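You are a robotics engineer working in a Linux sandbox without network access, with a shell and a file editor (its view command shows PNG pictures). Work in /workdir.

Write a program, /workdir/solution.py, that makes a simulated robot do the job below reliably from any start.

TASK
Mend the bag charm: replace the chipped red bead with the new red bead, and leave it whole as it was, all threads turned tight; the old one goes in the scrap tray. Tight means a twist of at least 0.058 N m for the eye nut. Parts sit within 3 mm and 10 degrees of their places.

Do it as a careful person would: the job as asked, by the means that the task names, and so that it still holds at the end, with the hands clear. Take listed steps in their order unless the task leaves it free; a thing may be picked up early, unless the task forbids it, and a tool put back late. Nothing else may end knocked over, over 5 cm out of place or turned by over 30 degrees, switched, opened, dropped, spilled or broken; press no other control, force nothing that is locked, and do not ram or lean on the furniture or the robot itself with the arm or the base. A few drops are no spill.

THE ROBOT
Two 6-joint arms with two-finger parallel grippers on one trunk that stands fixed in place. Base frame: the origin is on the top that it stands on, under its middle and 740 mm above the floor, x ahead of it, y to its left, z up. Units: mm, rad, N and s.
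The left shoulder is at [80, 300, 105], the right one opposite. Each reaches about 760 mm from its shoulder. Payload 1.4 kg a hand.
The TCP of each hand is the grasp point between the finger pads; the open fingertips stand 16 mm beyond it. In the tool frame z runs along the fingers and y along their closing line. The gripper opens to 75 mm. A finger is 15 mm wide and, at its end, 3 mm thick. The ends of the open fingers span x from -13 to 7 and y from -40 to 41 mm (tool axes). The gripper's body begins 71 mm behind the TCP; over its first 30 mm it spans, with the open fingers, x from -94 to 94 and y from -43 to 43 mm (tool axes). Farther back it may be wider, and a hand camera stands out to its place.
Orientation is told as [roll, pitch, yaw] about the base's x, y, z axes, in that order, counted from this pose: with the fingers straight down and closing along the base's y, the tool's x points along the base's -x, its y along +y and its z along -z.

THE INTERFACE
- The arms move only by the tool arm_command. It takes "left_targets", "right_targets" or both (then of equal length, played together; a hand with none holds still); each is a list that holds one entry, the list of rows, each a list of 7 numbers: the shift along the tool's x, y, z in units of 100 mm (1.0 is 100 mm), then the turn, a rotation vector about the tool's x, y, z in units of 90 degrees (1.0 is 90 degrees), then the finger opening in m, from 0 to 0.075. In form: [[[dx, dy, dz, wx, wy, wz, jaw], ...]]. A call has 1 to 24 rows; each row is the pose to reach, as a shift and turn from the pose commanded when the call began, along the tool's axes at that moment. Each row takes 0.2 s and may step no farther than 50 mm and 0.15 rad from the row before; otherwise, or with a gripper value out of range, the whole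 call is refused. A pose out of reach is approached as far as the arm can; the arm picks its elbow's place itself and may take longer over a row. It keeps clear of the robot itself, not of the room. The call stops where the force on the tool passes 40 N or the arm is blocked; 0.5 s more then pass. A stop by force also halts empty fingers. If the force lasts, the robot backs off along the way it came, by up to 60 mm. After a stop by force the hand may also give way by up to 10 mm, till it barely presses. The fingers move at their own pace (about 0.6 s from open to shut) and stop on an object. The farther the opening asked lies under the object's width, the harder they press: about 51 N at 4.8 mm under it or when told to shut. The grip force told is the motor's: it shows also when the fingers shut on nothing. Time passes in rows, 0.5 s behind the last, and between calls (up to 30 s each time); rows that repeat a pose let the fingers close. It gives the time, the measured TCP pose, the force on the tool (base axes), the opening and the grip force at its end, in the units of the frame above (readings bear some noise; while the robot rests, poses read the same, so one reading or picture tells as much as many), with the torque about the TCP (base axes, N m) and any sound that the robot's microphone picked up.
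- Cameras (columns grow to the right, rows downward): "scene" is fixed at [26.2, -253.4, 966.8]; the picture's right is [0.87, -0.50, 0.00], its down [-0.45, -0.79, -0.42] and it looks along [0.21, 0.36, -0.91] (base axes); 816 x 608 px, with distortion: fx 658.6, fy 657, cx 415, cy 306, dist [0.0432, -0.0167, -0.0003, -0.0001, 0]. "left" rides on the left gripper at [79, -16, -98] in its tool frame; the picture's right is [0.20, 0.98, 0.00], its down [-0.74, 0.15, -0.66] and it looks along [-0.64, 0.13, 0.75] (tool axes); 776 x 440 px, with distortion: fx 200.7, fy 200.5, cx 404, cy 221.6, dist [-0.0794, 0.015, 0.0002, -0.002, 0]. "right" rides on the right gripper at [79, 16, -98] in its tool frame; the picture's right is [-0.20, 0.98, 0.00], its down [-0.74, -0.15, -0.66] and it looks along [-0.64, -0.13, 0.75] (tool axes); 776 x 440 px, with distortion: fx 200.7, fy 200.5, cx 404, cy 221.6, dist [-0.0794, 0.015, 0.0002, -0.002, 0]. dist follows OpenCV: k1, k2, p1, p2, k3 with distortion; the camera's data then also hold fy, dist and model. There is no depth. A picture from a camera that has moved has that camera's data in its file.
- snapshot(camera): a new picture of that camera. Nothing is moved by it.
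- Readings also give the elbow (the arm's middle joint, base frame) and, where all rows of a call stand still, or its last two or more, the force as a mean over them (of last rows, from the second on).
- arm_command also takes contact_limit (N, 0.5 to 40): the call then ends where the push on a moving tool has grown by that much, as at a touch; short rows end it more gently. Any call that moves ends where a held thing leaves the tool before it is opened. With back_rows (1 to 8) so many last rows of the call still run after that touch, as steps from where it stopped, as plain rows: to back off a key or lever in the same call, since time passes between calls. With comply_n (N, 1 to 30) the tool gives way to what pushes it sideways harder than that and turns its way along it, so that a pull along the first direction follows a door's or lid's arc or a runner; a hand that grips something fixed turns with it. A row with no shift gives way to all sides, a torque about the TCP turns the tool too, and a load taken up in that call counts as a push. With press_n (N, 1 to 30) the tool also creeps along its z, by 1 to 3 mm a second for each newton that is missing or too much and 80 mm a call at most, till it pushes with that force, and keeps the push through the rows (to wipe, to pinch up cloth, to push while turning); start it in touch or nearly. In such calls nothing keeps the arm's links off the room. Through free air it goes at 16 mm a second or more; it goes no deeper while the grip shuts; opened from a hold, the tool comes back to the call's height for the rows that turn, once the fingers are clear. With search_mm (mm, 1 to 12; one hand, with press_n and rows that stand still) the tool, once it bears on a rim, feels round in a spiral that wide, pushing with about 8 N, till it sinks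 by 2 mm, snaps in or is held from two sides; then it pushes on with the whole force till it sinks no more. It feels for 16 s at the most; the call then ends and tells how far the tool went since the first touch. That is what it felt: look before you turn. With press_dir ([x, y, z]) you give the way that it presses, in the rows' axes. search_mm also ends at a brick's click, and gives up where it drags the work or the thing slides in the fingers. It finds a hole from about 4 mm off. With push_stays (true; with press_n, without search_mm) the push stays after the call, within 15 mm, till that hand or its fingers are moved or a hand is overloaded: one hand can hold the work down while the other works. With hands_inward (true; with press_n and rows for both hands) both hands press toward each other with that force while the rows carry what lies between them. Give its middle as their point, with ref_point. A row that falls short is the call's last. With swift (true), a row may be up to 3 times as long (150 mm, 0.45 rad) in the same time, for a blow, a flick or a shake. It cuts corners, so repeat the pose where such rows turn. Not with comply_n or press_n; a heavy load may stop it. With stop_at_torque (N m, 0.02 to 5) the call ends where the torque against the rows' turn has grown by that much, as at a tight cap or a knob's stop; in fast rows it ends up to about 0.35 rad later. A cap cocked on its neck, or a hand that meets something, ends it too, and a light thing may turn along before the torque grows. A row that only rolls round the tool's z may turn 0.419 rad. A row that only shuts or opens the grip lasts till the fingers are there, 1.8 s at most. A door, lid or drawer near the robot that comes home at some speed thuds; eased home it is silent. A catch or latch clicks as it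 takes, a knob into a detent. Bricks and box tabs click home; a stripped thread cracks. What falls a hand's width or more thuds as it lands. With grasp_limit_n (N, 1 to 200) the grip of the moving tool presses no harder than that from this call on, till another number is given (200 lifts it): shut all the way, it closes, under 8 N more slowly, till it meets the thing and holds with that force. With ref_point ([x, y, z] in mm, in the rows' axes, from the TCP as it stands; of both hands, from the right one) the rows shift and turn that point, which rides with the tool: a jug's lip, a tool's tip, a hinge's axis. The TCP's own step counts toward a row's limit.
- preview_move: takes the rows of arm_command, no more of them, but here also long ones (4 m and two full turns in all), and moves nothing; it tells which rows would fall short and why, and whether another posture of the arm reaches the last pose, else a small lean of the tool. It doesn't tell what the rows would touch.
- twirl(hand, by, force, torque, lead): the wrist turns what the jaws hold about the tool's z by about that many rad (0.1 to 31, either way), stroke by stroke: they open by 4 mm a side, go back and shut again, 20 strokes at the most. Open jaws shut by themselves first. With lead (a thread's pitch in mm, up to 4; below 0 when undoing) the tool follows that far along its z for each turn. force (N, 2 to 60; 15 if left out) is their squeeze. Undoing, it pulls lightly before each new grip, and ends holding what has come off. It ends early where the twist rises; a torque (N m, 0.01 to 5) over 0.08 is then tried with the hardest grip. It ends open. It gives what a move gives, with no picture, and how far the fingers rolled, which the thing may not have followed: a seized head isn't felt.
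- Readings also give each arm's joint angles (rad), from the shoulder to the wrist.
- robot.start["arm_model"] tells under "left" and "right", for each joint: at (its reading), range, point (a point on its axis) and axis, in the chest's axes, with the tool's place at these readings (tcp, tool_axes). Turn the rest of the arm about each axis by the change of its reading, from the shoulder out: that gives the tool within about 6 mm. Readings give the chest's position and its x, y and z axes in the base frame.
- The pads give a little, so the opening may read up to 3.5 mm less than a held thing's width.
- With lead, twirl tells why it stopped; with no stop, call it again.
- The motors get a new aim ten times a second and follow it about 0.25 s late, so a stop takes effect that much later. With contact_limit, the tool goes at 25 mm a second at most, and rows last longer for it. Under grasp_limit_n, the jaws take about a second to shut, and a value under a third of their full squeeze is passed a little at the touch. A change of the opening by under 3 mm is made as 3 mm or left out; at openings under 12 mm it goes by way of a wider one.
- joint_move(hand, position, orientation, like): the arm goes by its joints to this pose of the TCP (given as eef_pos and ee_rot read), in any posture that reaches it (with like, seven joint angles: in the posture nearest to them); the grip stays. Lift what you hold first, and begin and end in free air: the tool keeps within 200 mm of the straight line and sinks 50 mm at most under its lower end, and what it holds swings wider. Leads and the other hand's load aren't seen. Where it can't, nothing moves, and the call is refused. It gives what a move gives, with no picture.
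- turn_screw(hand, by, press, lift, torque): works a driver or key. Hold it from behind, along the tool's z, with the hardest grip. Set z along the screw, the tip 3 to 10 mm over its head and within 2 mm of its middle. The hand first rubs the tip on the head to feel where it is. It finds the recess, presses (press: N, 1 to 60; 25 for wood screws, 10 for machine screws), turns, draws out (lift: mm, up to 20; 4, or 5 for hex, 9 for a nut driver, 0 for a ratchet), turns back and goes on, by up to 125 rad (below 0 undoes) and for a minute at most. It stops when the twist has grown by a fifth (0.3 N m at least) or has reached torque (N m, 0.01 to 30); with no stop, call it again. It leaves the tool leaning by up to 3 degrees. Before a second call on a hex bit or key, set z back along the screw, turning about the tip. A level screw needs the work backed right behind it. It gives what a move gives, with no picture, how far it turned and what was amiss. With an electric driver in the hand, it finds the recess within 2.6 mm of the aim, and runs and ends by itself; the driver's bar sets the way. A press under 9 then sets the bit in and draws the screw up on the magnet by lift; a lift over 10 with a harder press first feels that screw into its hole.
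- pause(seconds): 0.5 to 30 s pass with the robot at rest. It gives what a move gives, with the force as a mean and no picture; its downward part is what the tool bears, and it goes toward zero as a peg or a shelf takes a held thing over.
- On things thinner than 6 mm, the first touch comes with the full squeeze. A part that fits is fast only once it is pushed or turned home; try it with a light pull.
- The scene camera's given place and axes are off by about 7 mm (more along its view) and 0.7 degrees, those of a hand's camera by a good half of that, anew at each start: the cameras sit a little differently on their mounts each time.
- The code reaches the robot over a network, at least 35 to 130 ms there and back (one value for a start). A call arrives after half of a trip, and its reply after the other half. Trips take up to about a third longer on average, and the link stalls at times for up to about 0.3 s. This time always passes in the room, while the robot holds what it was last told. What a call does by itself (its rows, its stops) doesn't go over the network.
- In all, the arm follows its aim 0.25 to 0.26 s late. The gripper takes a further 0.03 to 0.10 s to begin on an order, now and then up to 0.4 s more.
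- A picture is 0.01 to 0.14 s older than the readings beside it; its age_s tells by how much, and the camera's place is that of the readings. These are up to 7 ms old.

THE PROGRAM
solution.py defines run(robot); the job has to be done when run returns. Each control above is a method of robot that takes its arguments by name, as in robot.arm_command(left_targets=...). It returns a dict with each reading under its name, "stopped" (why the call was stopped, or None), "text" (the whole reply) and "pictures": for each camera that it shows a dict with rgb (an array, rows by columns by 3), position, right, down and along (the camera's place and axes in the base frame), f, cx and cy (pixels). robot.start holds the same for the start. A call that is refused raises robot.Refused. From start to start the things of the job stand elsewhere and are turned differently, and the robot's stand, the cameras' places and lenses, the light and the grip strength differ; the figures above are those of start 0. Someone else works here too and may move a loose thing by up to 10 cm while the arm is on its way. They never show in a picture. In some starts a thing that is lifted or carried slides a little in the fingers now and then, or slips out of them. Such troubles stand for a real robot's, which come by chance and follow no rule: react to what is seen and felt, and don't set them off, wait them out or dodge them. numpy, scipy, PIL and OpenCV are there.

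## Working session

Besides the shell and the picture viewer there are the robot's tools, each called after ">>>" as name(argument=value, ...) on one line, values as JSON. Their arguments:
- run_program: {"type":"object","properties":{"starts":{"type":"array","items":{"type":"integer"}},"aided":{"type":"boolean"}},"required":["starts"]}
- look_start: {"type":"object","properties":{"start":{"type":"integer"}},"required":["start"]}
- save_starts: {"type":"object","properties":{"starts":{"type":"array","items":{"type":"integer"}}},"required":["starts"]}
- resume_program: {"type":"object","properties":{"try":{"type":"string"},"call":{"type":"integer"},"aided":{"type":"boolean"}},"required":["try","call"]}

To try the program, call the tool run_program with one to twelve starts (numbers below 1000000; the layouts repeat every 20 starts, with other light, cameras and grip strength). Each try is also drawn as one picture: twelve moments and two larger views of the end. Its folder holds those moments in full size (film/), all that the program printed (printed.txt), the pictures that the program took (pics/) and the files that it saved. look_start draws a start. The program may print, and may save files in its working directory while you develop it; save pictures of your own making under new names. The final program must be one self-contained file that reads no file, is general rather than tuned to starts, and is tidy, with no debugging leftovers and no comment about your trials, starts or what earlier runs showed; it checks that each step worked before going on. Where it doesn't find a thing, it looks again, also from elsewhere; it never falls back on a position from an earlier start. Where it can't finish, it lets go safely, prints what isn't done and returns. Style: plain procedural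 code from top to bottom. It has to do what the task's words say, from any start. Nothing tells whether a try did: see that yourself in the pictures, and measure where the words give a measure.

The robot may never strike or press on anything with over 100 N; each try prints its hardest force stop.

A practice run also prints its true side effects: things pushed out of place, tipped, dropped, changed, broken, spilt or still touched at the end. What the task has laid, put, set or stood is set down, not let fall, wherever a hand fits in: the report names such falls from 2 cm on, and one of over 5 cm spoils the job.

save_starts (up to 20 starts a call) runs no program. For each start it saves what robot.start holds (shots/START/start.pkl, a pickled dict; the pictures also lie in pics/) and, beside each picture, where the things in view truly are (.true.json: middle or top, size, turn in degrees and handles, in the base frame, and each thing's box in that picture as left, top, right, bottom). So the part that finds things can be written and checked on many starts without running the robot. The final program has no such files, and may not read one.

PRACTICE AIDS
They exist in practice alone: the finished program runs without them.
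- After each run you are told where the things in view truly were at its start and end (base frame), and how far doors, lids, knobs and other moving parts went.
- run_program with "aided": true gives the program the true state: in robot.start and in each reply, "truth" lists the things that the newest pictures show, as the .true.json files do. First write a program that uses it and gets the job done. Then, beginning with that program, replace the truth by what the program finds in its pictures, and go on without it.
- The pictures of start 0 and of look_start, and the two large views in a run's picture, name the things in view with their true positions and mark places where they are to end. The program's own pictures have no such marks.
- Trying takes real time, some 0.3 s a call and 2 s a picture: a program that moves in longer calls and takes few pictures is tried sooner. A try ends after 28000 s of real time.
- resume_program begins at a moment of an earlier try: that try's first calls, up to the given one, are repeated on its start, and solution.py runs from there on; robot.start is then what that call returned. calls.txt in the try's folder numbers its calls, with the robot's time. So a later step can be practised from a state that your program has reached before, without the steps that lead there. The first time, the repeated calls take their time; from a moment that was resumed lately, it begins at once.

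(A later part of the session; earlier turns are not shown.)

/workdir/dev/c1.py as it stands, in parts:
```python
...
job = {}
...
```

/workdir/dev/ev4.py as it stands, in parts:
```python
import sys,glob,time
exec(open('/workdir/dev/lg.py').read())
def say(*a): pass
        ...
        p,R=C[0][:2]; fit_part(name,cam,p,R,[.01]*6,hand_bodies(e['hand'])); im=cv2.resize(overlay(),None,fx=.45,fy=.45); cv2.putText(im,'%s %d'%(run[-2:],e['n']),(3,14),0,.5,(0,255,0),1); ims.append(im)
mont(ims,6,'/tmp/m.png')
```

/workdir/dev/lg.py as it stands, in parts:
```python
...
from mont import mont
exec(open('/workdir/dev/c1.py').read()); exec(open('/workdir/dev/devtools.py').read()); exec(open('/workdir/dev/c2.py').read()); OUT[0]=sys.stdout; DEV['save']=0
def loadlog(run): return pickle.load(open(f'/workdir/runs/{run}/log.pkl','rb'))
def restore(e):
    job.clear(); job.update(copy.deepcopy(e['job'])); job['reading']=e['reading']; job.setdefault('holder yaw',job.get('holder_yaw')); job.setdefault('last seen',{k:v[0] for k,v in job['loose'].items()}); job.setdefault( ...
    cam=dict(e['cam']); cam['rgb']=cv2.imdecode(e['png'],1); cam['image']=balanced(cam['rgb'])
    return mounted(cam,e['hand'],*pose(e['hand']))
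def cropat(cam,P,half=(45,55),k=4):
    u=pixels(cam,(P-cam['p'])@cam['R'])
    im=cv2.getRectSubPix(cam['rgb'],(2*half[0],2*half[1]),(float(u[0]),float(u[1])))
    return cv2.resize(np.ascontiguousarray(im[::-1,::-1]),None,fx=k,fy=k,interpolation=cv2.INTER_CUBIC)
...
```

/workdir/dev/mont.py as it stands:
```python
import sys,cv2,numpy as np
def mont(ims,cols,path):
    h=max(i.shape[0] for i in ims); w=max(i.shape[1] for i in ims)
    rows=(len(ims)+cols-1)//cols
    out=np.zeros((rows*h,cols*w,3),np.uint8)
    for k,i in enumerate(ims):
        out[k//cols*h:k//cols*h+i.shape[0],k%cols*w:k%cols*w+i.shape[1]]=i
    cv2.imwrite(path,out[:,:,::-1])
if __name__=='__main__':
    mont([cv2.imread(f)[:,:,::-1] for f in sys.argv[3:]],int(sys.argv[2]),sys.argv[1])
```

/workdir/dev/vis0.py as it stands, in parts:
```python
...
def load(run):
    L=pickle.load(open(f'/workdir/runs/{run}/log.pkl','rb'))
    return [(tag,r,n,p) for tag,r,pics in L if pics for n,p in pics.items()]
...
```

>>> run_program(starts=[60,61,62,63,64,66], aided=true)

```text
start 60: the program ran to its end; ended at 628 s after 469 calls; force stops 0; side effects: none; picture: runs/025_start60/film.png
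truly, at the start (base frame, mm): wooden bead middle [205.0, 100.0, 50.0], turned -90.0 degrees; turquoise bead middle [205.0, 100.0, 69.0], turned -90.0 degrees; brass spacer bead middle [205.0, 100.0, 83.0], turned -90.0 degrees; red bead middle [263.0, -41.0, 16.0], turned -116.0 degrees; brass spacer bead middle [205.0, 100.0, 115.0], turned -90.0 degrees; cream bead middle [205.0, 100.0, 128.0], turned -90.0 degrees; eye nut middle [205.0, 100.0, 152.0], turned -90.0 degrees; chipped red bead middle [205.0, 100.0, 99.0], turned -90.0 degrees; bead sorting tray middle [235.0, 295.0, 5.0], turned -90.0 degrees; scrap tray middle [230.0, -160.0, 9.0], turned -90.0 degrees; leaflet middle [577.0, 100.0, 203.0], turned -90.0 degrees; charm bar middle [205.0, 100.0, 80.0], turned -90.0 degrees; new bead tray middle [263.0, -41.0, 5.0], turned -116.0 degrees
truly, at the end (base frame, mm): wooden bead middle [205.0, 100.0, 50.0], turned -90.0 degrees; turquoise bead middle [205.0, 100.0, 69.0], turned -90.0 degrees; brass spacer bead middle [205.0, 100.0, 83.0], turned -90.0 degrees; red bead middle [205.0, 100.0, 99.0], turned 42.0 degrees; brass spacer bead middle [205.0, 100.0, 115.0], turned -92.0 degrees; cream bead middle [205.0, 101.0, 128.0], turned -99.0 degrees; eye nut middle [205.0, 100.0, 152.0], turned -90.0 degrees; chipped red bead middle [232.0, -156.0, 16.0], turned -75.0 degrees; charm scrap top [230.0, -160.0, 4.0], turned -90.0 degrees; bead sorting tray middle [235.0, 295.0, 5.0], turned -90.0 degrees; scrap tray middle [230.0, -160.0, 9.0], turned -90.0 degrees; charm bar middle [205.0, 100.0, 80.0], turned -92.0 degrees; new bead tray middle [261.0, -42.0, 5.0], turned -116.0 degrees; leaflet middle [577.0, 100.0, 203.0], turned -90.0 degrees
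inject new bead 4
Setback: the new bead slipped out of the fingers.
inject cream bead 6
Setback: the cream bead slipped out of the fingers.
The eye nut is down on its seat and took a twist of 0.14 N m.
The charm is mended, and the chipped bead lies in the scrap tray.

start 61: the program ran to its end; ended at 1171 s after 675 calls; force stops 0; side effects: none; picture: runs/025_start61/film.png
truly, at the start (base frame, mm): wooden bead middle [255.0, 50.0, 50.0], turned -90.0 degrees; turquoise bead middle [255.0, 50.0, 69.0], turned -90.0 degrees; brass spacer bead middle [255.0, 50.0, 83.0], turned -90.0 degrees; red bead middle [304.0, -63.0, 16.0], turned -71.0 degrees; brass spacer bead middle [255.0, 50.0, 115.0], turned -90.0 degrees; cream bead middle [255.0, 50.0, 128.0], turned -90.0 degrees; eye nut middle [255.0, 50.0, 152.0], turned -90.0 degrees; chipped red bead middle [255.0, 50.0, 99.0], turned -90.0 degrees; charm scrap top [280.0, -210.0, 4.0], turned -90.0 degrees; bead sorting tray middle [285.0, 245.0, 5.0], turned -90.0 degrees; scrap tray middle [280.0, -210.0, 9.0], turned -90.0 degrees; new bead tray middle [304.0, -63.0, 5.0], turned -71.0 degrees; charm bar middle [255.0, 50.0, 80.0], turned -90.0 degrees; leaflet middle [618.0, 51.0, 203.0], turned -90.0 degrees
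truly, at the end (base frame, mm): wooden bead middle [255.0, 50.0, 50.0], turned -78.0 degrees; turquoise bead middle [255.0, 50.0, 69.0], turned -78.0 degrees; brass spacer bead middle [255.0, 50.0, 83.0], turned -78.0 degrees; red bead middle [304.0, -63.0, 16.0], turned -71.0 degrees; brass spacer bead middle [265.0, 97.0, 13.0], turned -78.0 degrees; cream bead middle [318.0, 178.0, 12.0], turned -90.0 degrees; eye nut middle [256.0, 179.0, 20.0], turned -73.0 degrees; chipped red bead middle [255.0, 50.0, 99.0], turned -77.0 degrees; charm scrap top [280.0, -210.0, 4.0], turned -90.0 degrees; bead sorting tray middle [285.0, 245.0, 5.0], turned -90.0 degrees; scrap tray middle [280.0, -210.0, 9.0], turned -90.0 degrees; charm bar middle [255.0, 50.0, 80.0], turned -88.0 degrees; new bead tray middle [304.0, -63.0, 5.0], turned -71.0 degrees; leaflet middle [618.0, 51.0, 203.0], turned -90.0 degrees
inject spacer 2
Setback: the spacer slipped out of the fingers.
Setback: the spacer is nowhere to be seen.
Setback: the spacer is nowhere to be seen.
Setback: the spacer is nowhere to be seen.
Setback: the spacer is nowhere to be seen.
Setback: the spacer is nowhere to be seen.
Setback: the spacer is nowhere to be seen.
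Setback: the spacer is nowhere to be seen.
Setback: the spacer is nowhere to be seen.
Setback: the spacer is nowhere to be seen.
Stopped: the spacer could not be brought to its place. Not done: spacer -> aside; chipped bead -> scrap tray; new bead -> bar; spacer -> bar; cream bead -> bar; eye nut -> bar

start 62: the program ran to its end; ended at 724 s after 518 calls; force stops 0; side effects: none; picture: runs/025_start62/film.png
truly, at the start (base frame, mm): wooden bead middle [255.0, 50.0, 50.0], turned -90.0 degrees; turquoise bead middle [255.0, 50.0, 69.0], turned -90.0 degrees; brass spacer bead middle [255.0, 50.0, 83.0], turned -90.0 degrees; red bead middle [276.0, -85.0, 16.0], turned -112.0 degrees; brass spacer bead middle [255.0, 50.0, 115.0], turned -90.0 degrees; cream bead middle [255.0, 50.0, 128.0], turned -90.0 degrees; eye nut middle [255.0, 50.0, 152.0], turned -90.0 degrees; chipped red bead middle [255.0, 50.0, 99.0], turned -90.0 degrees; charm scrap top [280.0, -210.0, 4.0], turned -90.0 degrees; bead sorting tray middle [285.0, 245.0, 5.0], turned -90.0 degrees; scrap tray middle [280.0, -210.0, 9.0], turned -90.0 degrees; new bead tray middle [276.0, -85.0, 5.0], turned -112.0 degrees; charm bar middle [255.0, 50.0, 80.0], turned -90.0 degrees; leaflet middle [627.0, 50.0, 203.0], turned -90.0 degrees
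truly, at the end (base frame, mm): red bead middle [255.0, 50.0, 99.0], turned -138.0 degrees; brass spacer bead middle [255.0, 49.0, 115.0], turned -82.0 degrees; cream bead middle [254.0, 50.0, 128.0], turned -73.0 degrees; chipped red bead middle [286.0, -203.0, 16.0], turned -78.0 degrees; charm scrap top [280.0, -210.0, 4.0], turned -90.0 degrees; bead sorting tray middle [306.0, 232.0, 5.0], turned -100.0 degrees; scrap tray middle [280.0, -210.0, 9.0], turned -90.0 degrees; new bead tray middle [276.0, -85.0, 5.0], turned -112.0 degrees; charm bar middle [255.0, 50.0, 80.0], turned -90.0 degrees; leaflet middle [627.0, 50.0, 203.0], turned -90.0 degrees
inject eye nut 0
Setback: the eye nut slipped out of the fingers.
inject spacer 5
Setback: the spacer slipped out of the fingers.
Setback: the eye nut could not be picked up.
Setback: the eye nut could not be picked up.
Setback: the eye nut is nowhere to be seen.
Setback: the eye nut could not be picked up.
Setback: the eye nut could not be picked up.
Setback: the eye nut is nowhere to be seen.
Setback: the eye nut is no longer where it was seen.
Setback: the eye nut could not be picked up.
Setback: the eye nut could not be picked up.
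Setback: the eye nut is nowhere to be seen.
Stopped: the eye nut could not be brought to its place. Not done: eye nut -> bar

start 63: the program ran to its end; ended at 730 s after 537 calls; force stops 1, the hardest at 57 N; side effects: none; picture: runs/025_start63/film.png
truly, at the start (base frame, mm): wooden bead middle [255.0, 100.0, 50.0], turned -90.0 degrees; turquoise bead middle [255.0, 100.0, 69.0], turned -90.0 degrees; brass spacer bead middle [255.0, 100.0, 83.0], turned -90.0 degrees; red bead middle [273.0, -17.0, 16.0], turned -89.0 degrees; brass spacer bead middle [255.0, 100.0, 115.0], turned -90.0 degrees; cream bead middle [255.0, 100.0, 128.0], turned -90.0 degrees; eye nut middle [255.0, 100.0, 152.0], turned -90.0 degrees; chipped red bead middle [255.0, 100.0, 99.0], turned -90.0 degrees; charm scrap top [280.0, -160.0, 4.0], turned -90.0 degrees; bead sorting tray middle [285.0, 295.0, 5.0], turned -90.0 degrees; scrap tray middle [280.0, -160.0, 9.0], turned -90.0 degrees; charm bar middle [255.0, 100.0, 80.0], turned -90.0 degrees; leaflet middle [627.0, 100.0, 203.0], turned -90.0 degrees; new bead tray middle [273.0, -17.0, 5.0], turned -89.0 degrees
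truly, at the end (base frame, mm): wooden bead middle [255.0, 100.0, 50.0], turned -89.0 degrees; turquoise bead middle [255.0, 100.0, 69.0], turned -89.0 degrees; brass spacer bead middle [255.0, 100.0, 83.0], turned -89.0 degrees; red bead middle [255.0, 100.0, 99.0], turned -129.0 degrees; brass spacer bead middle [255.0, 100.0, 115.0], turned -170.0 degrees; cream bead middle [255.0, 100.0, 128.0], turned -98.0 degrees; eye nut middle [255.0, 100.0, 152.0], turned -80.0 degrees; chipped red bead middle [283.0, -153.0, 16.0], turned -70.0 degrees; charm scrap top [280.0, -160.0, 4.0], turned -90.0 degrees; bead sorting tray middle [289.0, 302.0, 5.0], turned -93.0 degrees; scrap tray middle [280.0, -160.0, 9.0], turned -90.0 degrees; charm bar middle [255.0, 100.0, 80.0], turned -92.0 degrees; new bead tray middle [272.0, -17.0, 5.0], turned -89.0 degrees; leaflet middle [627.0, 100.0, 203.0], turned -90.0 degrees
inject spacer 5
Setback: the spacer slipped out of the fingers.
Setback: the spacer is no longer where it was seen.
Setback: the spacer is no longer where it was seen.
Setback: the spacer is no longer where it was seen.
Setback: the spacer is no longer where it was seen.
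Setback: the spacer could not be picked up.
Setback: the spacer is nowhere to be seen.
Setback: the spacer could not be picked up.
Setback: the eye nut is no longer where it was seen.
inject eye nut 7
Setback: the eye nut slipped out of the fingers.
The eye nut is down on its seat and took a twist of 0.13 N m.
The charm is mended, and the chipped bead lies in the scrap tray.

start 64: the program ran to its end; ended at 596 s after 496 calls; force stops 0; side effects: none; picture: runs/025_start64/film.png
truly, at the start (base frame, mm): wooden bead middle [255.0, 50.0, 50.0], turned -90.0 degrees; turquoise bead middle [255.0, 50.0, 69.0], turned -90.0 degrees; brass spacer bead middle [255.0, 50.0, 83.0], turned -90.0 degrees; red bead middle [292.0, -76.0, 16.0], turned -83.0 degrees; brass spacer bead middle [255.0, 50.0, 115.0], turned -90.0 degrees; cream bead middle [255.0, 50.0, 128.0], turned -90.0 degrees; eye nut middle [255.0, 50.0, 152.0], turned -90.0 degrees; chipped red bead middle [255.0, 50.0, 99.0], turned -90.0 degrees; charm scrap top [280.0, -210.0, 4.0], turned -90.0 degrees; bead sorting tray middle [285.0, 245.0, 5.0], turned -90.0 degrees; scrap tray middle [280.0, -210.0, 9.0], turned -90.0 degrees; new bead tray middle [292.0, -76.0, 5.0], turned -83.0 degrees; leaflet middle [616.0, 120.0, 203.0], turned -90.0 degrees; charm bar middle [255.0, 50.0, 80.0], turned -90.0 degrees
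truly, at the end (base frame, mm): wooden bead middle [255.0, 49.0, 50.0], turned -44.0 degrees; turquoise bead middle [255.0, 49.0, 69.0], turned -44.0 degrees; brass spacer bead middle [255.0, 49.0, 83.0], turned -42.0 degrees; red bead middle [292.0, -76.0, 16.0], turned -83.0 degrees; brass spacer bead middle [255.0, 49.0, 115.0], turned -41.0 degrees; cream bead middle [255.0, 49.0, 128.0], turned -39.0 degrees; eye nut middle [255.0, 50.0, 155.0], turned 31.0 degrees; chipped red bead middle [255.0, 49.0, 99.0], turned -41.0 degrees; charm scrap top [280.0, -210.0, 4.0], turned -90.0 degrees; bead sorting tray middle [285.0, 245.0, 5.0], turned -90.0 degrees; scrap tray middle [280.0, -210.0, 9.0], turned -90.0 degrees; charm bar middle [255.0, 50.0, 80.0], turned -88.0 degrees; new bead tray middle [292.0, -76.0, 5.0], turned -83.0 degrees; leaflet middle [616.0, 120.0, 203.0], turned -90.0 degrees
inject eye nut 0
Setback: the eye nut slipped out of the fingers.
Setback: the eye nut cannot be gripped.
Setback: the eye nut cannot be gripped.
Setback: the eye nut cannot be gripped.
Setback: the eye nut cannot be gripped.
Setback: the eye nut cannot be gripped.
Setback: the eye nut cannot be gripped.
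Setback: the eye nut cannot be gripped.
Setback: the eye nut cannot be gripped.
Setback: the eye nut cannot be gripped.
Stopped: the eye nut could not be brought to its place. Not done: eye nut -> aside; cream bead -> aside; spacer -> aside; chipped bead -> scrap tray; new bead -> bar; spacer -> bar; cream bead -> bar; eye nut -> bar

start 66: the program ran to its end; ended at 585 s after 454 calls; force stops 0; side effects: none; picture: runs/025_start66/film.png
truly, at the start (base frame, mm): wooden bead middle [205.0, 50.0, 50.0], turned -90.0 degrees; turquoise bead middle [205.0, 50.0, 69.0], turned -90.0 degrees; brass spacer bead middle [205.0, 50.0, 83.0], turned -90.0 degrees; red bead middle [177.0, -81.0, 16.0], turned -123.0 degrees; brass spacer bead middle [205.0, 50.0, 115.0], turned -90.0 degrees; cream bead middle [205.0, 50.0, 128.0], turned -90.0 degrees; eye nut middle [205.0, 50.0, 152.0], turned -90.0 degrees; chipped red bead middle [205.0, 50.0, 99.0], turned -90.0 degrees; bead sorting tray middle [235.0, 245.0, 5.0], turned -90.0 degrees; scrap tray middle [230.0, -210.0, 9.0], turned -90.0 degrees; leaflet middle [577.0, 50.0, 203.0], turned -90.0 degrees; charm bar middle [205.0, 50.0, 80.0], turned -90.0 degrees; new bead tray middle [177.0, -81.0, 5.0], turned -123.0 degrees
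truly, at the end (base frame, mm): wooden bead middle [205.0, 50.0, 50.0], turned -96.0 degrees; turquoise bead middle [205.0, 50.0, 69.0], turned -96.0 degrees; brass spacer bead middle [205.0, 49.0, 83.0], turned -97.0 degrees; red bead middle [205.0, 49.0, 99.0], turned -150.0 degrees; brass spacer bead middle [205.0, 50.0, 115.0], turned -98.0 degrees; cream bead middle [205.0, 50.0, 128.0], turned -127.0 degrees; eye nut middle [205.0, 50.0, 152.0], turned -92.0 degrees; chipped red bead middle [237.0, -203.0, 16.0], turned -91.0 degrees; charm scrap top [230.0, -210.0, 4.0], turned -90.0 degrees; bead sorting tray middle [237.0, 247.0, 5.0], turned -90.0 degrees; scrap tray middle [230.0, -210.0, 9.0], turned -90.0 degrees; new bead tray middle [177.0, -81.0, 5.0], turned -123.0 degrees; charm bar middle [205.0, 50.0, 80.0], turned -92.0 degrees; leaflet middle [577.0, 50.0, 203.0], turned -90.0 degrees
inject cream bead 1
Setback: the cream bead slipped out of the fingers.
inject cream bead 6
Setback: the cream bead slipped out of the fingers.
The eye nut is down on its seat and took a twist of 0.14 N m.
The charm is mended, and the chipped bead lies in the scrap tray.
```

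```bash
cd /workdir/runs; grep -n "INJECT" -A70 025_start64/say.txt | grep -v "FIT" | cut -c1-190 | head -60
```

```text
132:[ 206.5 c122] INJECT eye nut 0 0 17
133-[ 211.5 c123] SETBACK the eye nut slipped out of the fingers
137-[ 214.6 c126] SEATED eye nut [0.25 0.42 2.98] 0.82 0.8
141-[ 219.8 c130] NUT z 161.27 yaw 22 share 0.85
144-[ 222.5 c132] NUT z 160.62 yaw 19 share 0.84
147-[ 225.2 c134] NUT z 159.70 yaw 23 share 0.80
150-[ 226.6 c136] NUT z 160.37 yaw 18 share 0.92
151-[ 228.8 c138] slow shut l p [  2.4   4.3 170.1] yaw -121.7 tilt 28.0 F [-1.2, 0.1, -0.1] T [0.03, -0.04, -0.5] w 10.4 52.1 
152-[ 230.0 c139] shut eye nut l p [  2.3   4.3 170.1] yaw -122.0 tilt 28.0 F [-0.1, 0.7, 0.3] T [0.03, -0.02, -0.55] w 10.1 52.2 
155-[ 231.9 c142] NUT z 160.98 yaw 23 share 0.95
156-[ 233.2 c143] slow shut l p [  2.    3.5 171.4] yaw -121.9 tilt 28.1 F [0.3, 0.2, 1.7] T [0.1, -0.1, -0.66] w 9.5 52.1 
157-[ 234.5 c144] shut eye nut l p [  1.9   3.6 171.3] yaw -122.0 tilt 28.1 F [1.0, 1.0, 3.0] T [0.1, -0.14, -0.65] w 9.5 52.1 
160-[ 236.4 c147] NUT z 161.06 yaw 22 share 0.93
161-[ 237.8 c148] slow shut l p [  2.6   4.2 170.4] yaw -121.0 tilt 27.8 F [-0.6, 1.1, 0.4] T [0.03, -0.03, -0.44] w 10.4 52.4 
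162-[ 239.0 c149] shut eye nut l p [  2.7   4.2 170.4] yaw -121.1 tilt 27.8 F [-0.7, 1.7, -0.2] T [-0.01, 0.0, -0.49] w 10.4 52.1 
165-[ 240.9 c152] NUT z 160.93 yaw 22 share 0.93
166-[ 242.4 c153] slow shut l p [  2.5   3.9 170.9] yaw -121.2 tilt 28.0 F [-0.5, 0.4, 0.4] T [0.04, -0.05, -0.5] w 10.4 51.7 
167-[ 243.7 c154] shut eye nut l p [  2.5   3.9 170.8] yaw -121.2 tilt 27.9 F [-0.2, 1.3, -0.1] T [0.04, -0.05, -0.55] w 10.4 51.9 
170-[ 245.6 c157] NUT z 160.81 yaw 22 share 0.92
171-[ 246.8 c158] slow shut l p [  2.7   3.7 171.3] yaw -122.1 tilt 28.1 F [0.2, 1.4, 0.7] T [0.1, -0.13, -0.7] w 9.5 51.5 
172-[ 248.1 c159] shut eye nut l p [  2.1   3.6 171.2] yaw -122.6 tilt 28.0 F [-0.8, -0.2, -0.8] T [0.05, -0.04, -0.72] w 9.0 51.7 
173-[ 249.2 c160] SETBACK the eye nut cannot be gripped
177-[ 251.9 c163] SEATED eye nut [-0.02 -0.23  2.67] 0.76 0.81
181-[ 257.3 c167] NUT z 160.86 yaw 26 share 0.78
184-[ 260.0 c169] NUT z 160.76 yaw 23 share 0.75
187-[ 262.7 c171] NUT z 159.91 yaw 26 share 0.97
190-[ 264.1 c173] NUT z 160.71 yaw 22 share 0.88
191-[ 266.4 c175] slow shut l p [  2.2   3.7 170.1] yaw -122.4 tilt 27.9 F [1.4, -1.0, 1.6] T [0.07, -0.03, -0.56] w 10.1 51.7 
192-[ 267.7 c176] shut eye nut l p [  2.2   3.7 170.1] yaw -122.5 tilt 28.0 F [0.0, -1.2, 1.4] T [0.04, -0.02, -0.57] w 10.1 51.6 
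195-[ 269.7 c179] NUT z 160.88 yaw 22 share 0.94
196-[ 271.9 c181] slow shut l p [  2.7   3.6 170.4] yaw -121.3 tilt 28.2 F [0.8, 0.5, 0.6] T [0.07, -0.03, -0.57] w 10.4 51.6 
197-[ 273.1 c182] shut eye nut l p [  2.4   3.3 170.4] yaw -122.1 tilt 28.1 F [1.2, 1.0, 1.0] T [0.06, -0.07, -0.62] w 10.1 51.8 
200-[ 275.0 c185] NUT z 160.86 yaw 23 share 0.90
201-[ 276.5 c186] slow shut l p [  2.8   3.3 171.4] yaw -122.0 tilt 28.2 F [0.1, 1.6, 0.1] T [0.08, -0.07, -0.59] w 9.5 52.1 
202-[ 277.8 c187] shut eye nut l p [  2.7   3.4 171.4] yaw -122.1 tilt 28.2 F [-0.3, 1.4, 0.0] T [0.06, -0.07, -0.62] w 9.5 52.4 
```

```bash
cd /workdir/runs; grep -n "INJECT" -A600 025_start61/say.txt | grep -v "FIT" | cut -c1-150 | head -50
```

```text
208:[ 272.0 c197] INJECT spacer 2 3 11
209-[ 275.6 c198] TEXT ['heard: thud'] None
210-[ 275.6 c198] SETBACK the spacer slipped out of the fingers
220-[ 275.6 c199] CAND spacer [ 8.15 47.81 11.91] [ 0.62 -0.72  0.3 ] 0.63 0.62 False
223-[ 279.0 c201] SEATED spacer [ 0.27 -0.1   5.5 ] 0.0 0.0
233-[ 282.7 c203] CAND spacer [ 7.75 47.79 12.49] [0. 0. 1.] 0.52 0.73 False
243-[ 287.8 c205] CAND spacer [ 7.61 45.78 12.89] [-0. -0.  1.] 0.73 0.55 False
253-[ 292.1 c207] CAND spacer [ 7.09 45.98 10.86] [0. 0. 1.] 0.57 0.66 False
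263-[ 295.5 c209] CAND spacer [ 8.06 46.75 10.85] [ 0. -0.  1.] 0.72 0.7 False
273-[ 299.1 c211] CAND spacer [ 3.79 46.63 15.82] [-0.51 -0.28  0.81] 0.82 0.55 False
288-[ 358.3 c241] CAND spacer [-573.64  499.84    6.58] [ 0. -0.  1.] 0.0 0.42 False
289-[ 375.0 c250] SETBACK the spacer is nowhere to be seen
292-[ 382.3 c254] SEATED spacer [-1.55 -0.62  3.99] 0.0 0.0
302-[ 384.4 c256] CAND spacer [ 8.   47.9  10.94] [ 0. -0.  1.] 0.62 0.81 False
312-[ 387.3 c258] CAND spacer [ 7.64 47.67 12.6 ] [0. 0. 1.] 0.5 0.71 False
322-[ 390.2 c260] CAND spacer [ 7.71 46.67 11.24] [-0.  0.  1.] 0.73 0.65 False
332-[ 393.5 c262] CAND spacer [ 7.97 47.01 11.86] [0. 0. 1.] 0.51 0.74 False
344-[ 403.7 c268] CAND spacer [ 8.5  49.54 14.16] [0. 0. 1.] 0.71 0.55 False
354-[ 430.5 c279] CAND spacer [ 179.59 -636.13    5.81] [-0. -0.  1.] 0.0 0.28 False
364-[ 435.8 c282] CAND spacer [ 7.52 47.88 11.92] [-0.  0.  1.] 0.63 0.68 False
374-[ 472.5 c303] CAND spacer [-233.7  -888.28    6.68] [-0.  0.  1.] 0.0 0.1 False
375-[ 472.5 c303] SETBACK the spacer is nowhere to be seen
378-[ 480.7 c307] SEATED spacer [0. 0. 0.] 0.0 0.0
388-[ 484.2 c309] CAND spacer [ 7.44 46.85 12.51] [-0. -0.  1.] 0.65 0.58 False
398-[ 489.3 c311] CAND spacer [ 7.02 48.19 14.47] [0.33 0.42 0.84] 0.69 0.7 False
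408-[ 491.5 c313] CAND spacer [ 7.73 47.15 11.7 ] [0. 0. 1.] 0.51 0.73 False
418-[ 494.9 c315] CAND spacer [ 7.56 46.46 10.81] [ 0. -0.  1.] 0.67 0.65 False
428-[ 498.5 c317] CAND spacer [ 7.32 47.28 12.39] [ 0. -0.  1.] 0.94 0.69 False
434-[ 571.6 c356] SETBACK the spacer is nowhere to be seen
437-[ 579.0 c360] SEATED spacer [0. 0. 0.] 0.0 0.0
447-[ 582.2 c362] CAND spacer [ 5.7  42.65 16.7 ] [-0.7   0.08  0.71] 0.73 0.54 False
457-[ 587.4 c364] CAND spacer [ 7.92 47.43 12.08] [0. 0. 1.] 0.57 0.73 False
467-[ 590.5 c366] CAND spacer [ 8.15 46.63  9.84] [ 0. -0.  1.] 0.71 0.7 False
477-[ 593.9 c368] CAND spacer [ 8.48 46.66 10.4 ] [ 0. -0.  1.] 0.84 0.71 False
487-[ 597.5 c370] CAND spacer [ 3.83 46.72 15.81] [-0.57 -0.33  0.75] 0.81 0.57 False
494-[ 673.6 c409] SETBACK the spacer is nowhere to be seen
497-[ 681.0 c413] SEATED spacer [-1.73 -0.64  3.43] 0.0 0.0
507-[ 683.1 c415] CAND spacer [ 9.21 46.51  4.38] [ 0. -0.  1.] 0.87 0.83 False
517-[ 686.0 c417] CAND spacer [ 7.79 48.34 14.04] [0.06 0.43 0.9 ] 0.73 0.69 False
527-[ 688.2 c419] CAND spacer [ 8.07 48.04 12.46] [0. 0. 1.] 0.51 0.72 False
537-[ 691.0 c421] CAND spacer [ 7.73 47.11 11.45] [-0.  0.  1.] 0.7 0.64 False
549-[ 701.5 c427] CAND spacer [ 8.39 49.18 13.95] [0. 0. 1.] 0.64 0.54 False
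559-[ 728.2 c438] CAND spacer [ 211.1  -639.07    4.69] [-0.  0.  1.] 0.0 0.37 False
569-[ 733.4 c441] CAND spacer [ 7.62 47.5  11.98] [-0.  0.  1.] 0.71 0.7 False
579-[ 763.7 c458] CAND spacer [-368.65 -851.51    6.26] [0. 0. 1.] 0.0 0.16 False
588-[ 763.7 c458] CAND spacer [-337.75 -866.39    1.3 ] [0. 0. 1.] 0.0 0.15 False
597-[ 763.7 c458] CAND spacer [-330.73 -898.24    4.68] [0. 0. 1.] 0.0 0.19 False
606-[ 770.6 c462] CAND spacer [-237.29 -856.51    3.11] [0. 0. 1.] 0.0 0.12 False
607-[ 770.6 c462] SETBACK the spacer is nowhere to be seen
616-[ 770.6 c463] CAND spacer [-231.7  -886.93    6.24] [0. 0. 1.] 0.0 0.18 False
```

```bash
cd /workdir/runs; grep -n "INJECT" -A900 025_start62/say.txt | grep -v "FIT\|RECT\|RISE\|LIFTED\|HELD\|TOUCH" | cut -c1-170 | awk 'NR<16 || /eye nut/' | head -60; grep -c . 025_start62/say.txt
```

```text
135:[ 195.7 c124] INJECT eye nut 0 5 16
136-[ 200.0 c125] TEXT ['heard: thud'] None
137-[ 200.0 c125] SETBACK the eye nut slipped out of the fingers
150-[ 200.0 c126] CAND eye nut [25.76 86.45  9.  ] [0.85 0.5  0.16] 0.6 0.82 False
153-[ 203.4 c128] SEATED eye nut [-0.06  0.06 -1.55] 0.0 0.0
166-[ 206.2 c130] CAND eye nut [22.71 78.86  7.76] [ 0.91 -0.06 -0.4 ] 0.69 0.86 True
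167-[ 206.2 c130] CHECKPOINT 7 130
170-[ 213.6 c137] shut cream bead l p [ -2.6   2.  138.9] yaw -52.9 tilt 20.0 F [2.1, -0.3, 1.3] T [-0.02, 0.0, 0.01] w 18.0 58.0 
186-[ 220.6 c147] LOOSE eye nut [27.15 83.56  7.25] [ 0.95 -0.02 -0.32] 0.59
188-[ 220.6 c147] TRAY sorting tray [ 36. 195.   0.] -2 True
193-[ 228.9 c157] PUT cream bead [ 42.98 129.25  11.72] [ 0. -0.  1.]
196-[ 231.2 c160] LOOSE cream bead [ 43.88 129.27  11.41] [ 0. -0.  1.] 0.85
197-[ 231.2 c160] CHECKPOINT 6 160
200-[ 237.3 c166] shut spacer l p [ -1.2   1.2 128.1] yaw -52.5 tilt 20.0 F [0.6, -0.1, 0.2] T [0.0, 0.04, -0.04] w 15.6 58.1 
219-[ 245.8 c178] LOOSE eye nut [26.25 84.07  6.7 ] [ 0.97 -0.07 -0.22] 0.74
401-[ 377.9 c313] LOOSE eye nut [20.89 90.45  6.7 ] [ 0.97 -0.03 -0.24] 0.61
403-[ 379.9 c315] LOOSE eye nut [20.02 91.91  7.46] [ 0.97  0.01 -0.24] 0.6
405-[ 389.0 c320] shut eye nut l p [ 7.8 92.3 22.2] yaw -4.5 tilt -15.6 F [-0.1, -0.7, -0.3] T [-0.03, -0.02, 0.01] w 18.0 58.4 
406-[ 391.4 c322] SETBACK the eye nut could not be picked up
419-[ 391.4 c323] CAND eye nut [21.15 88.75 10.3 ] [ 0.98 -0.05 -0.21] 0.74 0.84 True
422-[ 393.5 c326] LOOSE eye nut [21.26 88.3  10.34] [ 0.98 -0.03 -0.19] 0.6
424-[ 395.4 c328] LOOSE eye nut [19.83 90.95 10.2 ] [ 0.98  0.04 -0.18] 0.65
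426-[ 403.0 c331] shut eye nut l p [ 7.6 89.5 24.7] yaw -4.6 tilt -15.4 F [-0.1, 0.1, 0.5] T [-0.01, 0.02, -0.01] w 17.6 57.8 
427-[ 405.4 c333] SETBACK the eye nut could not be picked up
440-[ 405.4 c334] CAND eye nut [21.11 86.99 11.16] [ 0.99 -0.01 -0.17] 0.73 0.83 True
452-[ 405.4 c334] CAND eye nut [20.88 86.96 11.67] [ 0.99 -0.01 -0.17] 0.74 0.83 True
465-[ 409.3 c336] CAND eye nut [21.15 87.21  9.83] [ 1.   -0.03  0.02] 0.77 0.67 False
478-[ 412.2 c338] CAND eye nut [25.52 85.62  8.96] [ 0.94 -0.22 -0.25] 0.59 0.57 False
493-[ 423.1 c344] CAND eye nut [20.82 89.73  8.33] [ 0.98 -0.17  0.01] 0.62 0.54 False
497-[ 487.9 c377] SETBACK the eye nut is nowhere to be seen
510-[ 494.6 c381] CAND eye nut [20.48 86.66  9.01] [ 0.99 -0.12 -0.07] 0.73 0.86 True
513-[ 497.7 c384] LOOSE eye nut [21.06 85.58  9.23] [ 0.99 -0.09 -0.11] 0.7
515-[ 499.4 c386] LOOSE eye nut [20.64 86.6   8.71] [ 1.   -0.05 -0.05] 0.59
517-[ 507.8 c390] shut eye nut l p [ 7.6 86.7 21.4] yaw -12.5 tilt -15.7 F [0.5, -1.6, 0.4] T [0.07, -0.07, 0.06] w 18.0 57.8 
518-[ 510.1 c392] SETBACK the eye nut could not be picked up
531-[ 510.1 c393] CAND eye nut [21.69 82.49 10.83] [ 0.98 -0.13 -0.11] 0.69 0.82 True
534-[ 512.2 c396] LOOSE eye nut [21.49 82.26 11.11] [ 0.98 -0.12 -0.16] 0.59
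536-[ 514.0 c398] LOOSE eye nut [21.03 84.26 11.18] [ 0.99 -0.   -0.12] 0.56
538-[ 521.6 c401] shut eye nut l p [ 8.5 83.8 23.4] yaw -13.7 tilt -15.4 F [-1.2, 1.1, -0.2] T [0.01, 0.0, 0.01] w 17.6 57.9 
539-[ 524.0 c403] SETBACK the eye nut could not be picked up
552-[ 524.0 c404] CAND eye nut [21.   79.46 11.55] [ 0.97 -0.2  -0.1 ] 0.68 0.82 True
564-[ 524.0 c404] CAND eye nut [20.85 79.48 11.86] [ 0.97 -0.2  -0.09] 0.68 0.8 True
577-[ 527.9 c406] CAND eye nut [21.2  79.09  9.41] [ 0.94 -0.31 -0.11] 0.77 0.7 False
591-[ 534.7 c410] CAND eye nut [22.2  80.44  9.78] [ 0.98 -0.13  0.13] 0.78 0.79 False
606-[ 548.1 c416] CAND eye nut [21.17 81.5   8.04] [ 0.96 -0.29  0.04] 0.53 0.63 False
609-[ 605.6 c447] SETBACK the eye nut is nowhere to be seen
622-[ 612.4 c451] CAND eye nut [19.44 79.48  9.68] [ 0.94 -0.32 -0.1 ] 0.66 0.87 True
625-[ 615.4 c454] LOOSE eye nut [20.83 78.51  9.87] [ 0.96 -0.24 -0.12] 0.55
626-[ 615.4 c454] SETBACK the eye nut is no longer where it was seen
639-[ 615.4 c455] CAND eye nut [21.46 79.43 10.61] [ 0.97 -0.18 -0.14] 0.55 0.86 True
642-[ 619.2 c458] LOOSE eye nut [21.57 79.94 10.76] [ 0.96 -0.18 -0.22] 0.73
644-[ 621.0 c460] LOOSE eye nut [21.77 79.57 10.56] [ 0.94 -0.19 -0.27] 0.59
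646-[ 622.9 c462] shut eye nut l p [12.2 85.1 27.4] yaw 34.6 tilt -38.8 F [1.3, 0.1, 0.5] T [-0.05, 0.05, 0.01] w 0.0 44.5 stopped in row 1 (left hand): the held thing le
647-[ 625.3 c464] SETBACK the eye nut could not be picked up
660-[ 625.3 c465] CAND eye nut [14.63 76.78  9.64] [ 1.    0.02 -0.09] 0.75 0.77 True
663-[ 633.2 c469] LOOSE eye nut [16.52 80.36  8.53] [ 0.99  0.09 -0.06] 0.61
665-[ 635.1 c471] LOOSE eye nut [17.74 79.27  8.86] [1.   0.04 0.01] 0.34
666-[ 636.6 c472] SETBACK the eye nut could not be picked up
679-[ 636.6 c473] CAND eye nut [15.51 80.05  8.96] [0.99 0.13 0.03] 0.62 0.8 True
692-[ 641.7 c475] CAND eye nut [12.8  77.75  8.6 ] [ 0.97 -0.04 -0.24] 0.68 0.81 False
748
```

```bash
cd /workdir/runs; grep -n "INJECT" -A900 025_start63/say.txt | grep -v "FIT\|RECT\|RISE\|LIFTED\|HELD\|TOUCH" | cut -c1-190 | head -64
```

```text
285:[ 341.0 c281] INJECT spacer 5 4 11
286-[ 343.9 c282] TEXT ['heard: thud'] None
287-[ 343.9 c282] SETBACK the spacer slipped out of the fingers
297-[ 343.9 c283] CAND spacer [ 21.2  108.62   8.79] [-0. -0.  1.] 0.67 0.72 False
307-[ 347.9 c285] CAND spacer [ 22.01 110.57   7.66] [ 0. -0.  1.] 0.79 0.78 True
310-[ 351.6 c288] LOOSE spacer [ 21.95 109.32   7.73] [ 0. -0.  1.] 0.54
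311-[ 351.6 c288] SETBACK the spacer is no longer where it was seen
321-[ 351.6 c289] CAND spacer [ 22.16 109.16   7.76] [ 0. -0.  1.] 0.48 0.65 True
331-[ 353.8 c291] CAND spacer [ 21.38 107.02   8.68] [-0.  0.  1.] 0.4 0.66 True
341-[ 356.0 c293] CAND spacer [ 21.97 107.95   6.83] [-0. -0.  1.] 0.73 0.7 False
351-[ 358.8 c295] CAND spacer [ 21.43 109.21   8.15] [0. 0. 1.] 0.75 0.68 True
354-[ 361.9 c298] LOOSE spacer [ 21.89 109.3    7.83] [0. 0. 1.] 0.43
355-[ 361.9 c298] SETBACK the spacer is no longer where it was seen
365-[ 361.9 c299] CAND spacer [ 20.3  110.23  12.61] [0.4  0.85 0.34] 0.43 0.72 True
375-[ 365.9 c301] CAND spacer [ 21.61 109.48   7.62] [ 0. -0.  1.] 0.79 0.79 True
378-[ 369.9 c304] LOOSE spacer [ 21.99 108.94   7.52] [ 0. -0.  1.] 0.54
379-[ 369.9 c304] SETBACK the spacer is no longer where it was seen
389-[ 369.9 c305] CAND spacer [ 22.37 108.71   7.03] [-0.  0.  1.] 0.55 0.66 True
399-[ 374.8 c307] CAND spacer [ 21.5  110.23   8.07] [-0.  0.  1.] 0.76 0.77 True
402-[ 379.6 c310] LOOSE spacer [ 21.98 109.38   8.41] [ 0. -0.  1.] 0.48
403-[ 379.6 c310] SETBACK the spacer is no longer where it was seen
413-[ 379.6 c311] CAND spacer [ 21.97 109.54   8.62] [ 0. -0.  1.] 0.5 0.66 True
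423-[ 382.7 c313] CAND spacer [ 21.57 109.09   8.02] [-0.  0.  1.] 0.8 0.69 True
426-[ 385.9 c316] LOOSE spacer [ 21.95 109.28   7.65] [-0.  0.  1.] 0.58
428-[ 387.7 c318] LOOSE spacer [ 22.06 107.6    7.4 ] [ 0. -0.  1.] 0.45
429-[ 389.2 c319] SETBACK the spacer could not be picked up
439-[ 389.2 c320] CAND spacer [ 22.27 108.92   7.78] [ 0. -0.  1.] 0.43 0.67 True
448-[ 389.2 c320] CAND spacer [ 22.19 108.93   7.84] [ 0. -0.  1.] 0.45 0.68 True
458-[ 392.2 c322] CAND spacer [ 21.58 108.85   8.33] [-0. -0.  1.] 0.69 0.65 False
469-[ 398.3 c326] CAND spacer [ 21.72 110.94   6.91] [ 0.01 -0.    1.  ] 0.77 0.65 False
474-[ 463.8 c362] SETBACK the spacer is nowhere to be seen
484-[ 470.4 c366] CAND spacer [ 21.53 109.44   7.81] [ 0. -0.  1.] 0.74 0.78 True
487-[ 473.2 c369] LOOSE spacer [ 21.83 109.01   7.64] [-0. -0.  1.] 0.78
489-[ 475.0 c371] LOOSE spacer [ 22.3  109.27   7.78] [ 0. -0.  1.] 0.82
490-[ 476.9 c373] TEXT ['stops so far: 1, the hardest at 57 N', 'stopped in row 1 (left hand): the force on the tool passed its limit at 57 N (the readings are from after the stop); the comm
491-[ 476.9 c373] shut spacer l p [ 30.8 104.5  30.2] yaw -21.2 tilt 22.9 F [1.2, 0.0, 1.0] T [-0.03, -0.04, -0.03] w 0.0 39.6 stopped in row 1 (left hand): the force on the tool passed its 
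492-[ 478.0 c374] TEXT ['stops so far: 1, the hardest at 57 N'] None
493-[ 479.4 c375] TEXT ['stops so far: 1, the hardest at 57 N'] None
494-[ 479.4 c375] SETBACK the spacer could not be picked up
504-[ 479.4 c376] CAND spacer [-11.32 125.04   8.53] [ 0.01 -0.    1.  ] 0.82 0.78 True
505-[ 482.5 c378] TEXT ['stops so far: 1, the hardest at 57 N'] None
508-[ 482.5 c379] LOOSE spacer [-11.12 125.59   8.45] [ 0.01 -0.    1.  ] 0.76
509-[ 484.5 c380] TEXT ['stops so far: 1, the hardest at 57 N'] None
511-[ 484.5 c381] LOOSE spacer [-10.61 125.73   7.92] [0.01 0.   1.  ] 0.85
512-[ 485.4 c382] TEXT ['stops so far: 1, the hardest at 57 N'] None
513-[ 486.2 c383] TEXT ['stops so far: 1, the hardest at 57 N'] None
514-[ 487.0 c384] TEXT ['stops so far: 1, the hardest at 57 N'] None
515-[ 487.9 c385] TEXT ['stops so far: 1, the hardest at 57 N'] None
516-[ 487.9 c385] shut spacer l p [ -7.  119.   24.6] yaw 18.9 tilt 20.8 F [-4.2, 0.4, 16.8] T [-0.15, 0.11, -0.05] w 15.3 51.9 
517-[ 489.3 c386] TEXT ['stops so far: 1, the hardest at 57 N'] None
520-[ 492.4 c388] TEXT ['stops so far: 1, the hardest at 57 N'] None
524-[ 493.4 c390] TEXT ['stops so far: 1, the hardest at 57 N'] None
525-[ 494.2 c391] TEXT ['stops so far: 1, the hardest at 57 N'] None
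526-[ 495.1 c392] TEXT ['stops so far: 1, the hardest at 57 N'] None
530-[ 497.0 c394] TEXT ['stops so far: 1, the hardest at 57 N'] None
531-[ 497.0 c394] PUSH spacer (0, 0) [-0.14 -0.51  4.05] [-0.51  0.51 -5.08] [2.8, -2.6, 2.6]
532-[ 498.8 c395] TEXT ['stops so far: 1, the hardest at 57 N'] None
533-[ 498.8 c395] SEAT [-0.2  -1.41  1.79] [3.0, -1.8, 5.0]
534-[ 499.8 c396] TEXT ['stops so far: 1, the hardest at 57 N'] None
535-[ 501.1 c397] TEXT ['stops so far: 1, the hardest at 57 N'] None
538-[ 501.1 c398] SEATED spacer [0.31 0.35 0.6 ] 0.7 0.72
539-[ 501.1 c398] CHECKPOINT 2 398
540-[ 504.0 c400] TEXT ['stops so far: 1, the hardest at 57 N'] None
543-[ 504.0 c401] LOOSE cream bead [ 69.56 133.62  11.6 ] [-0. -0.  1.] 0.8
```

```bash
cd /workdir/runs; cat > /tmp/a.py <<'EOF'
import sys,glob; sys.path.insert(0,'/workdir/dev')
exec(open('/workdir/dev/lg.py').read())
ims=[]
for run,ns,P in (('025_start62',(313,315,323,328),[10,90,8]),('025_start63',(288,298,318,371),[22,109,8])):
  for e in loadlog(run):
    if e['n'] in ns:
        cam=restore(e); im=cropat(cam,job['holder']+P,(55,50),3); cv2.putText(im,'%d%s'%(e['n'],e['hand'][0]),(3,14),0,.45,(0,255,0),1); ims.append(im)
for n in (288,298,318,371):
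    ims.append(cv2.resize(cv2.imread(glob.glob('/workdir/runs/025_start63/fit_%04d*spacer*'%n)[0])[:,:,::-1],None,fx=.55,fy=.55))
mont(ims,4,'/tmp/m.png')
EOF
python3 /tmp/a.py; python3 - <<'EOF'
import pickle
for run,ns in (('025_start62',(315,320)),('025_start63',(371,372,373))):
  for c in pickle.load(open(f'/workdir/runs/{run}/calls.pkl','rb')):
    if c[0] in ns:
        t=c[3].get('truth',[]); t=t.get('things',t) if isinstance(t,dict) else t
        print(c[0],c[1],c[3]['left_eef_pos'],c[3]['left_ft_force'],[(x['name'],x['centre'],x['yaw'],x['tilt']) for x in t if x['name'] in('eye nut','bead sorting tray') or x['name']=='brass spacer bead' and x['centre'][2]<50])
EOF
```

```text
Traceback (most recent call last):
  File "<stdin>", line 6, in <module>
KeyError: 'left_eef_pos'
```

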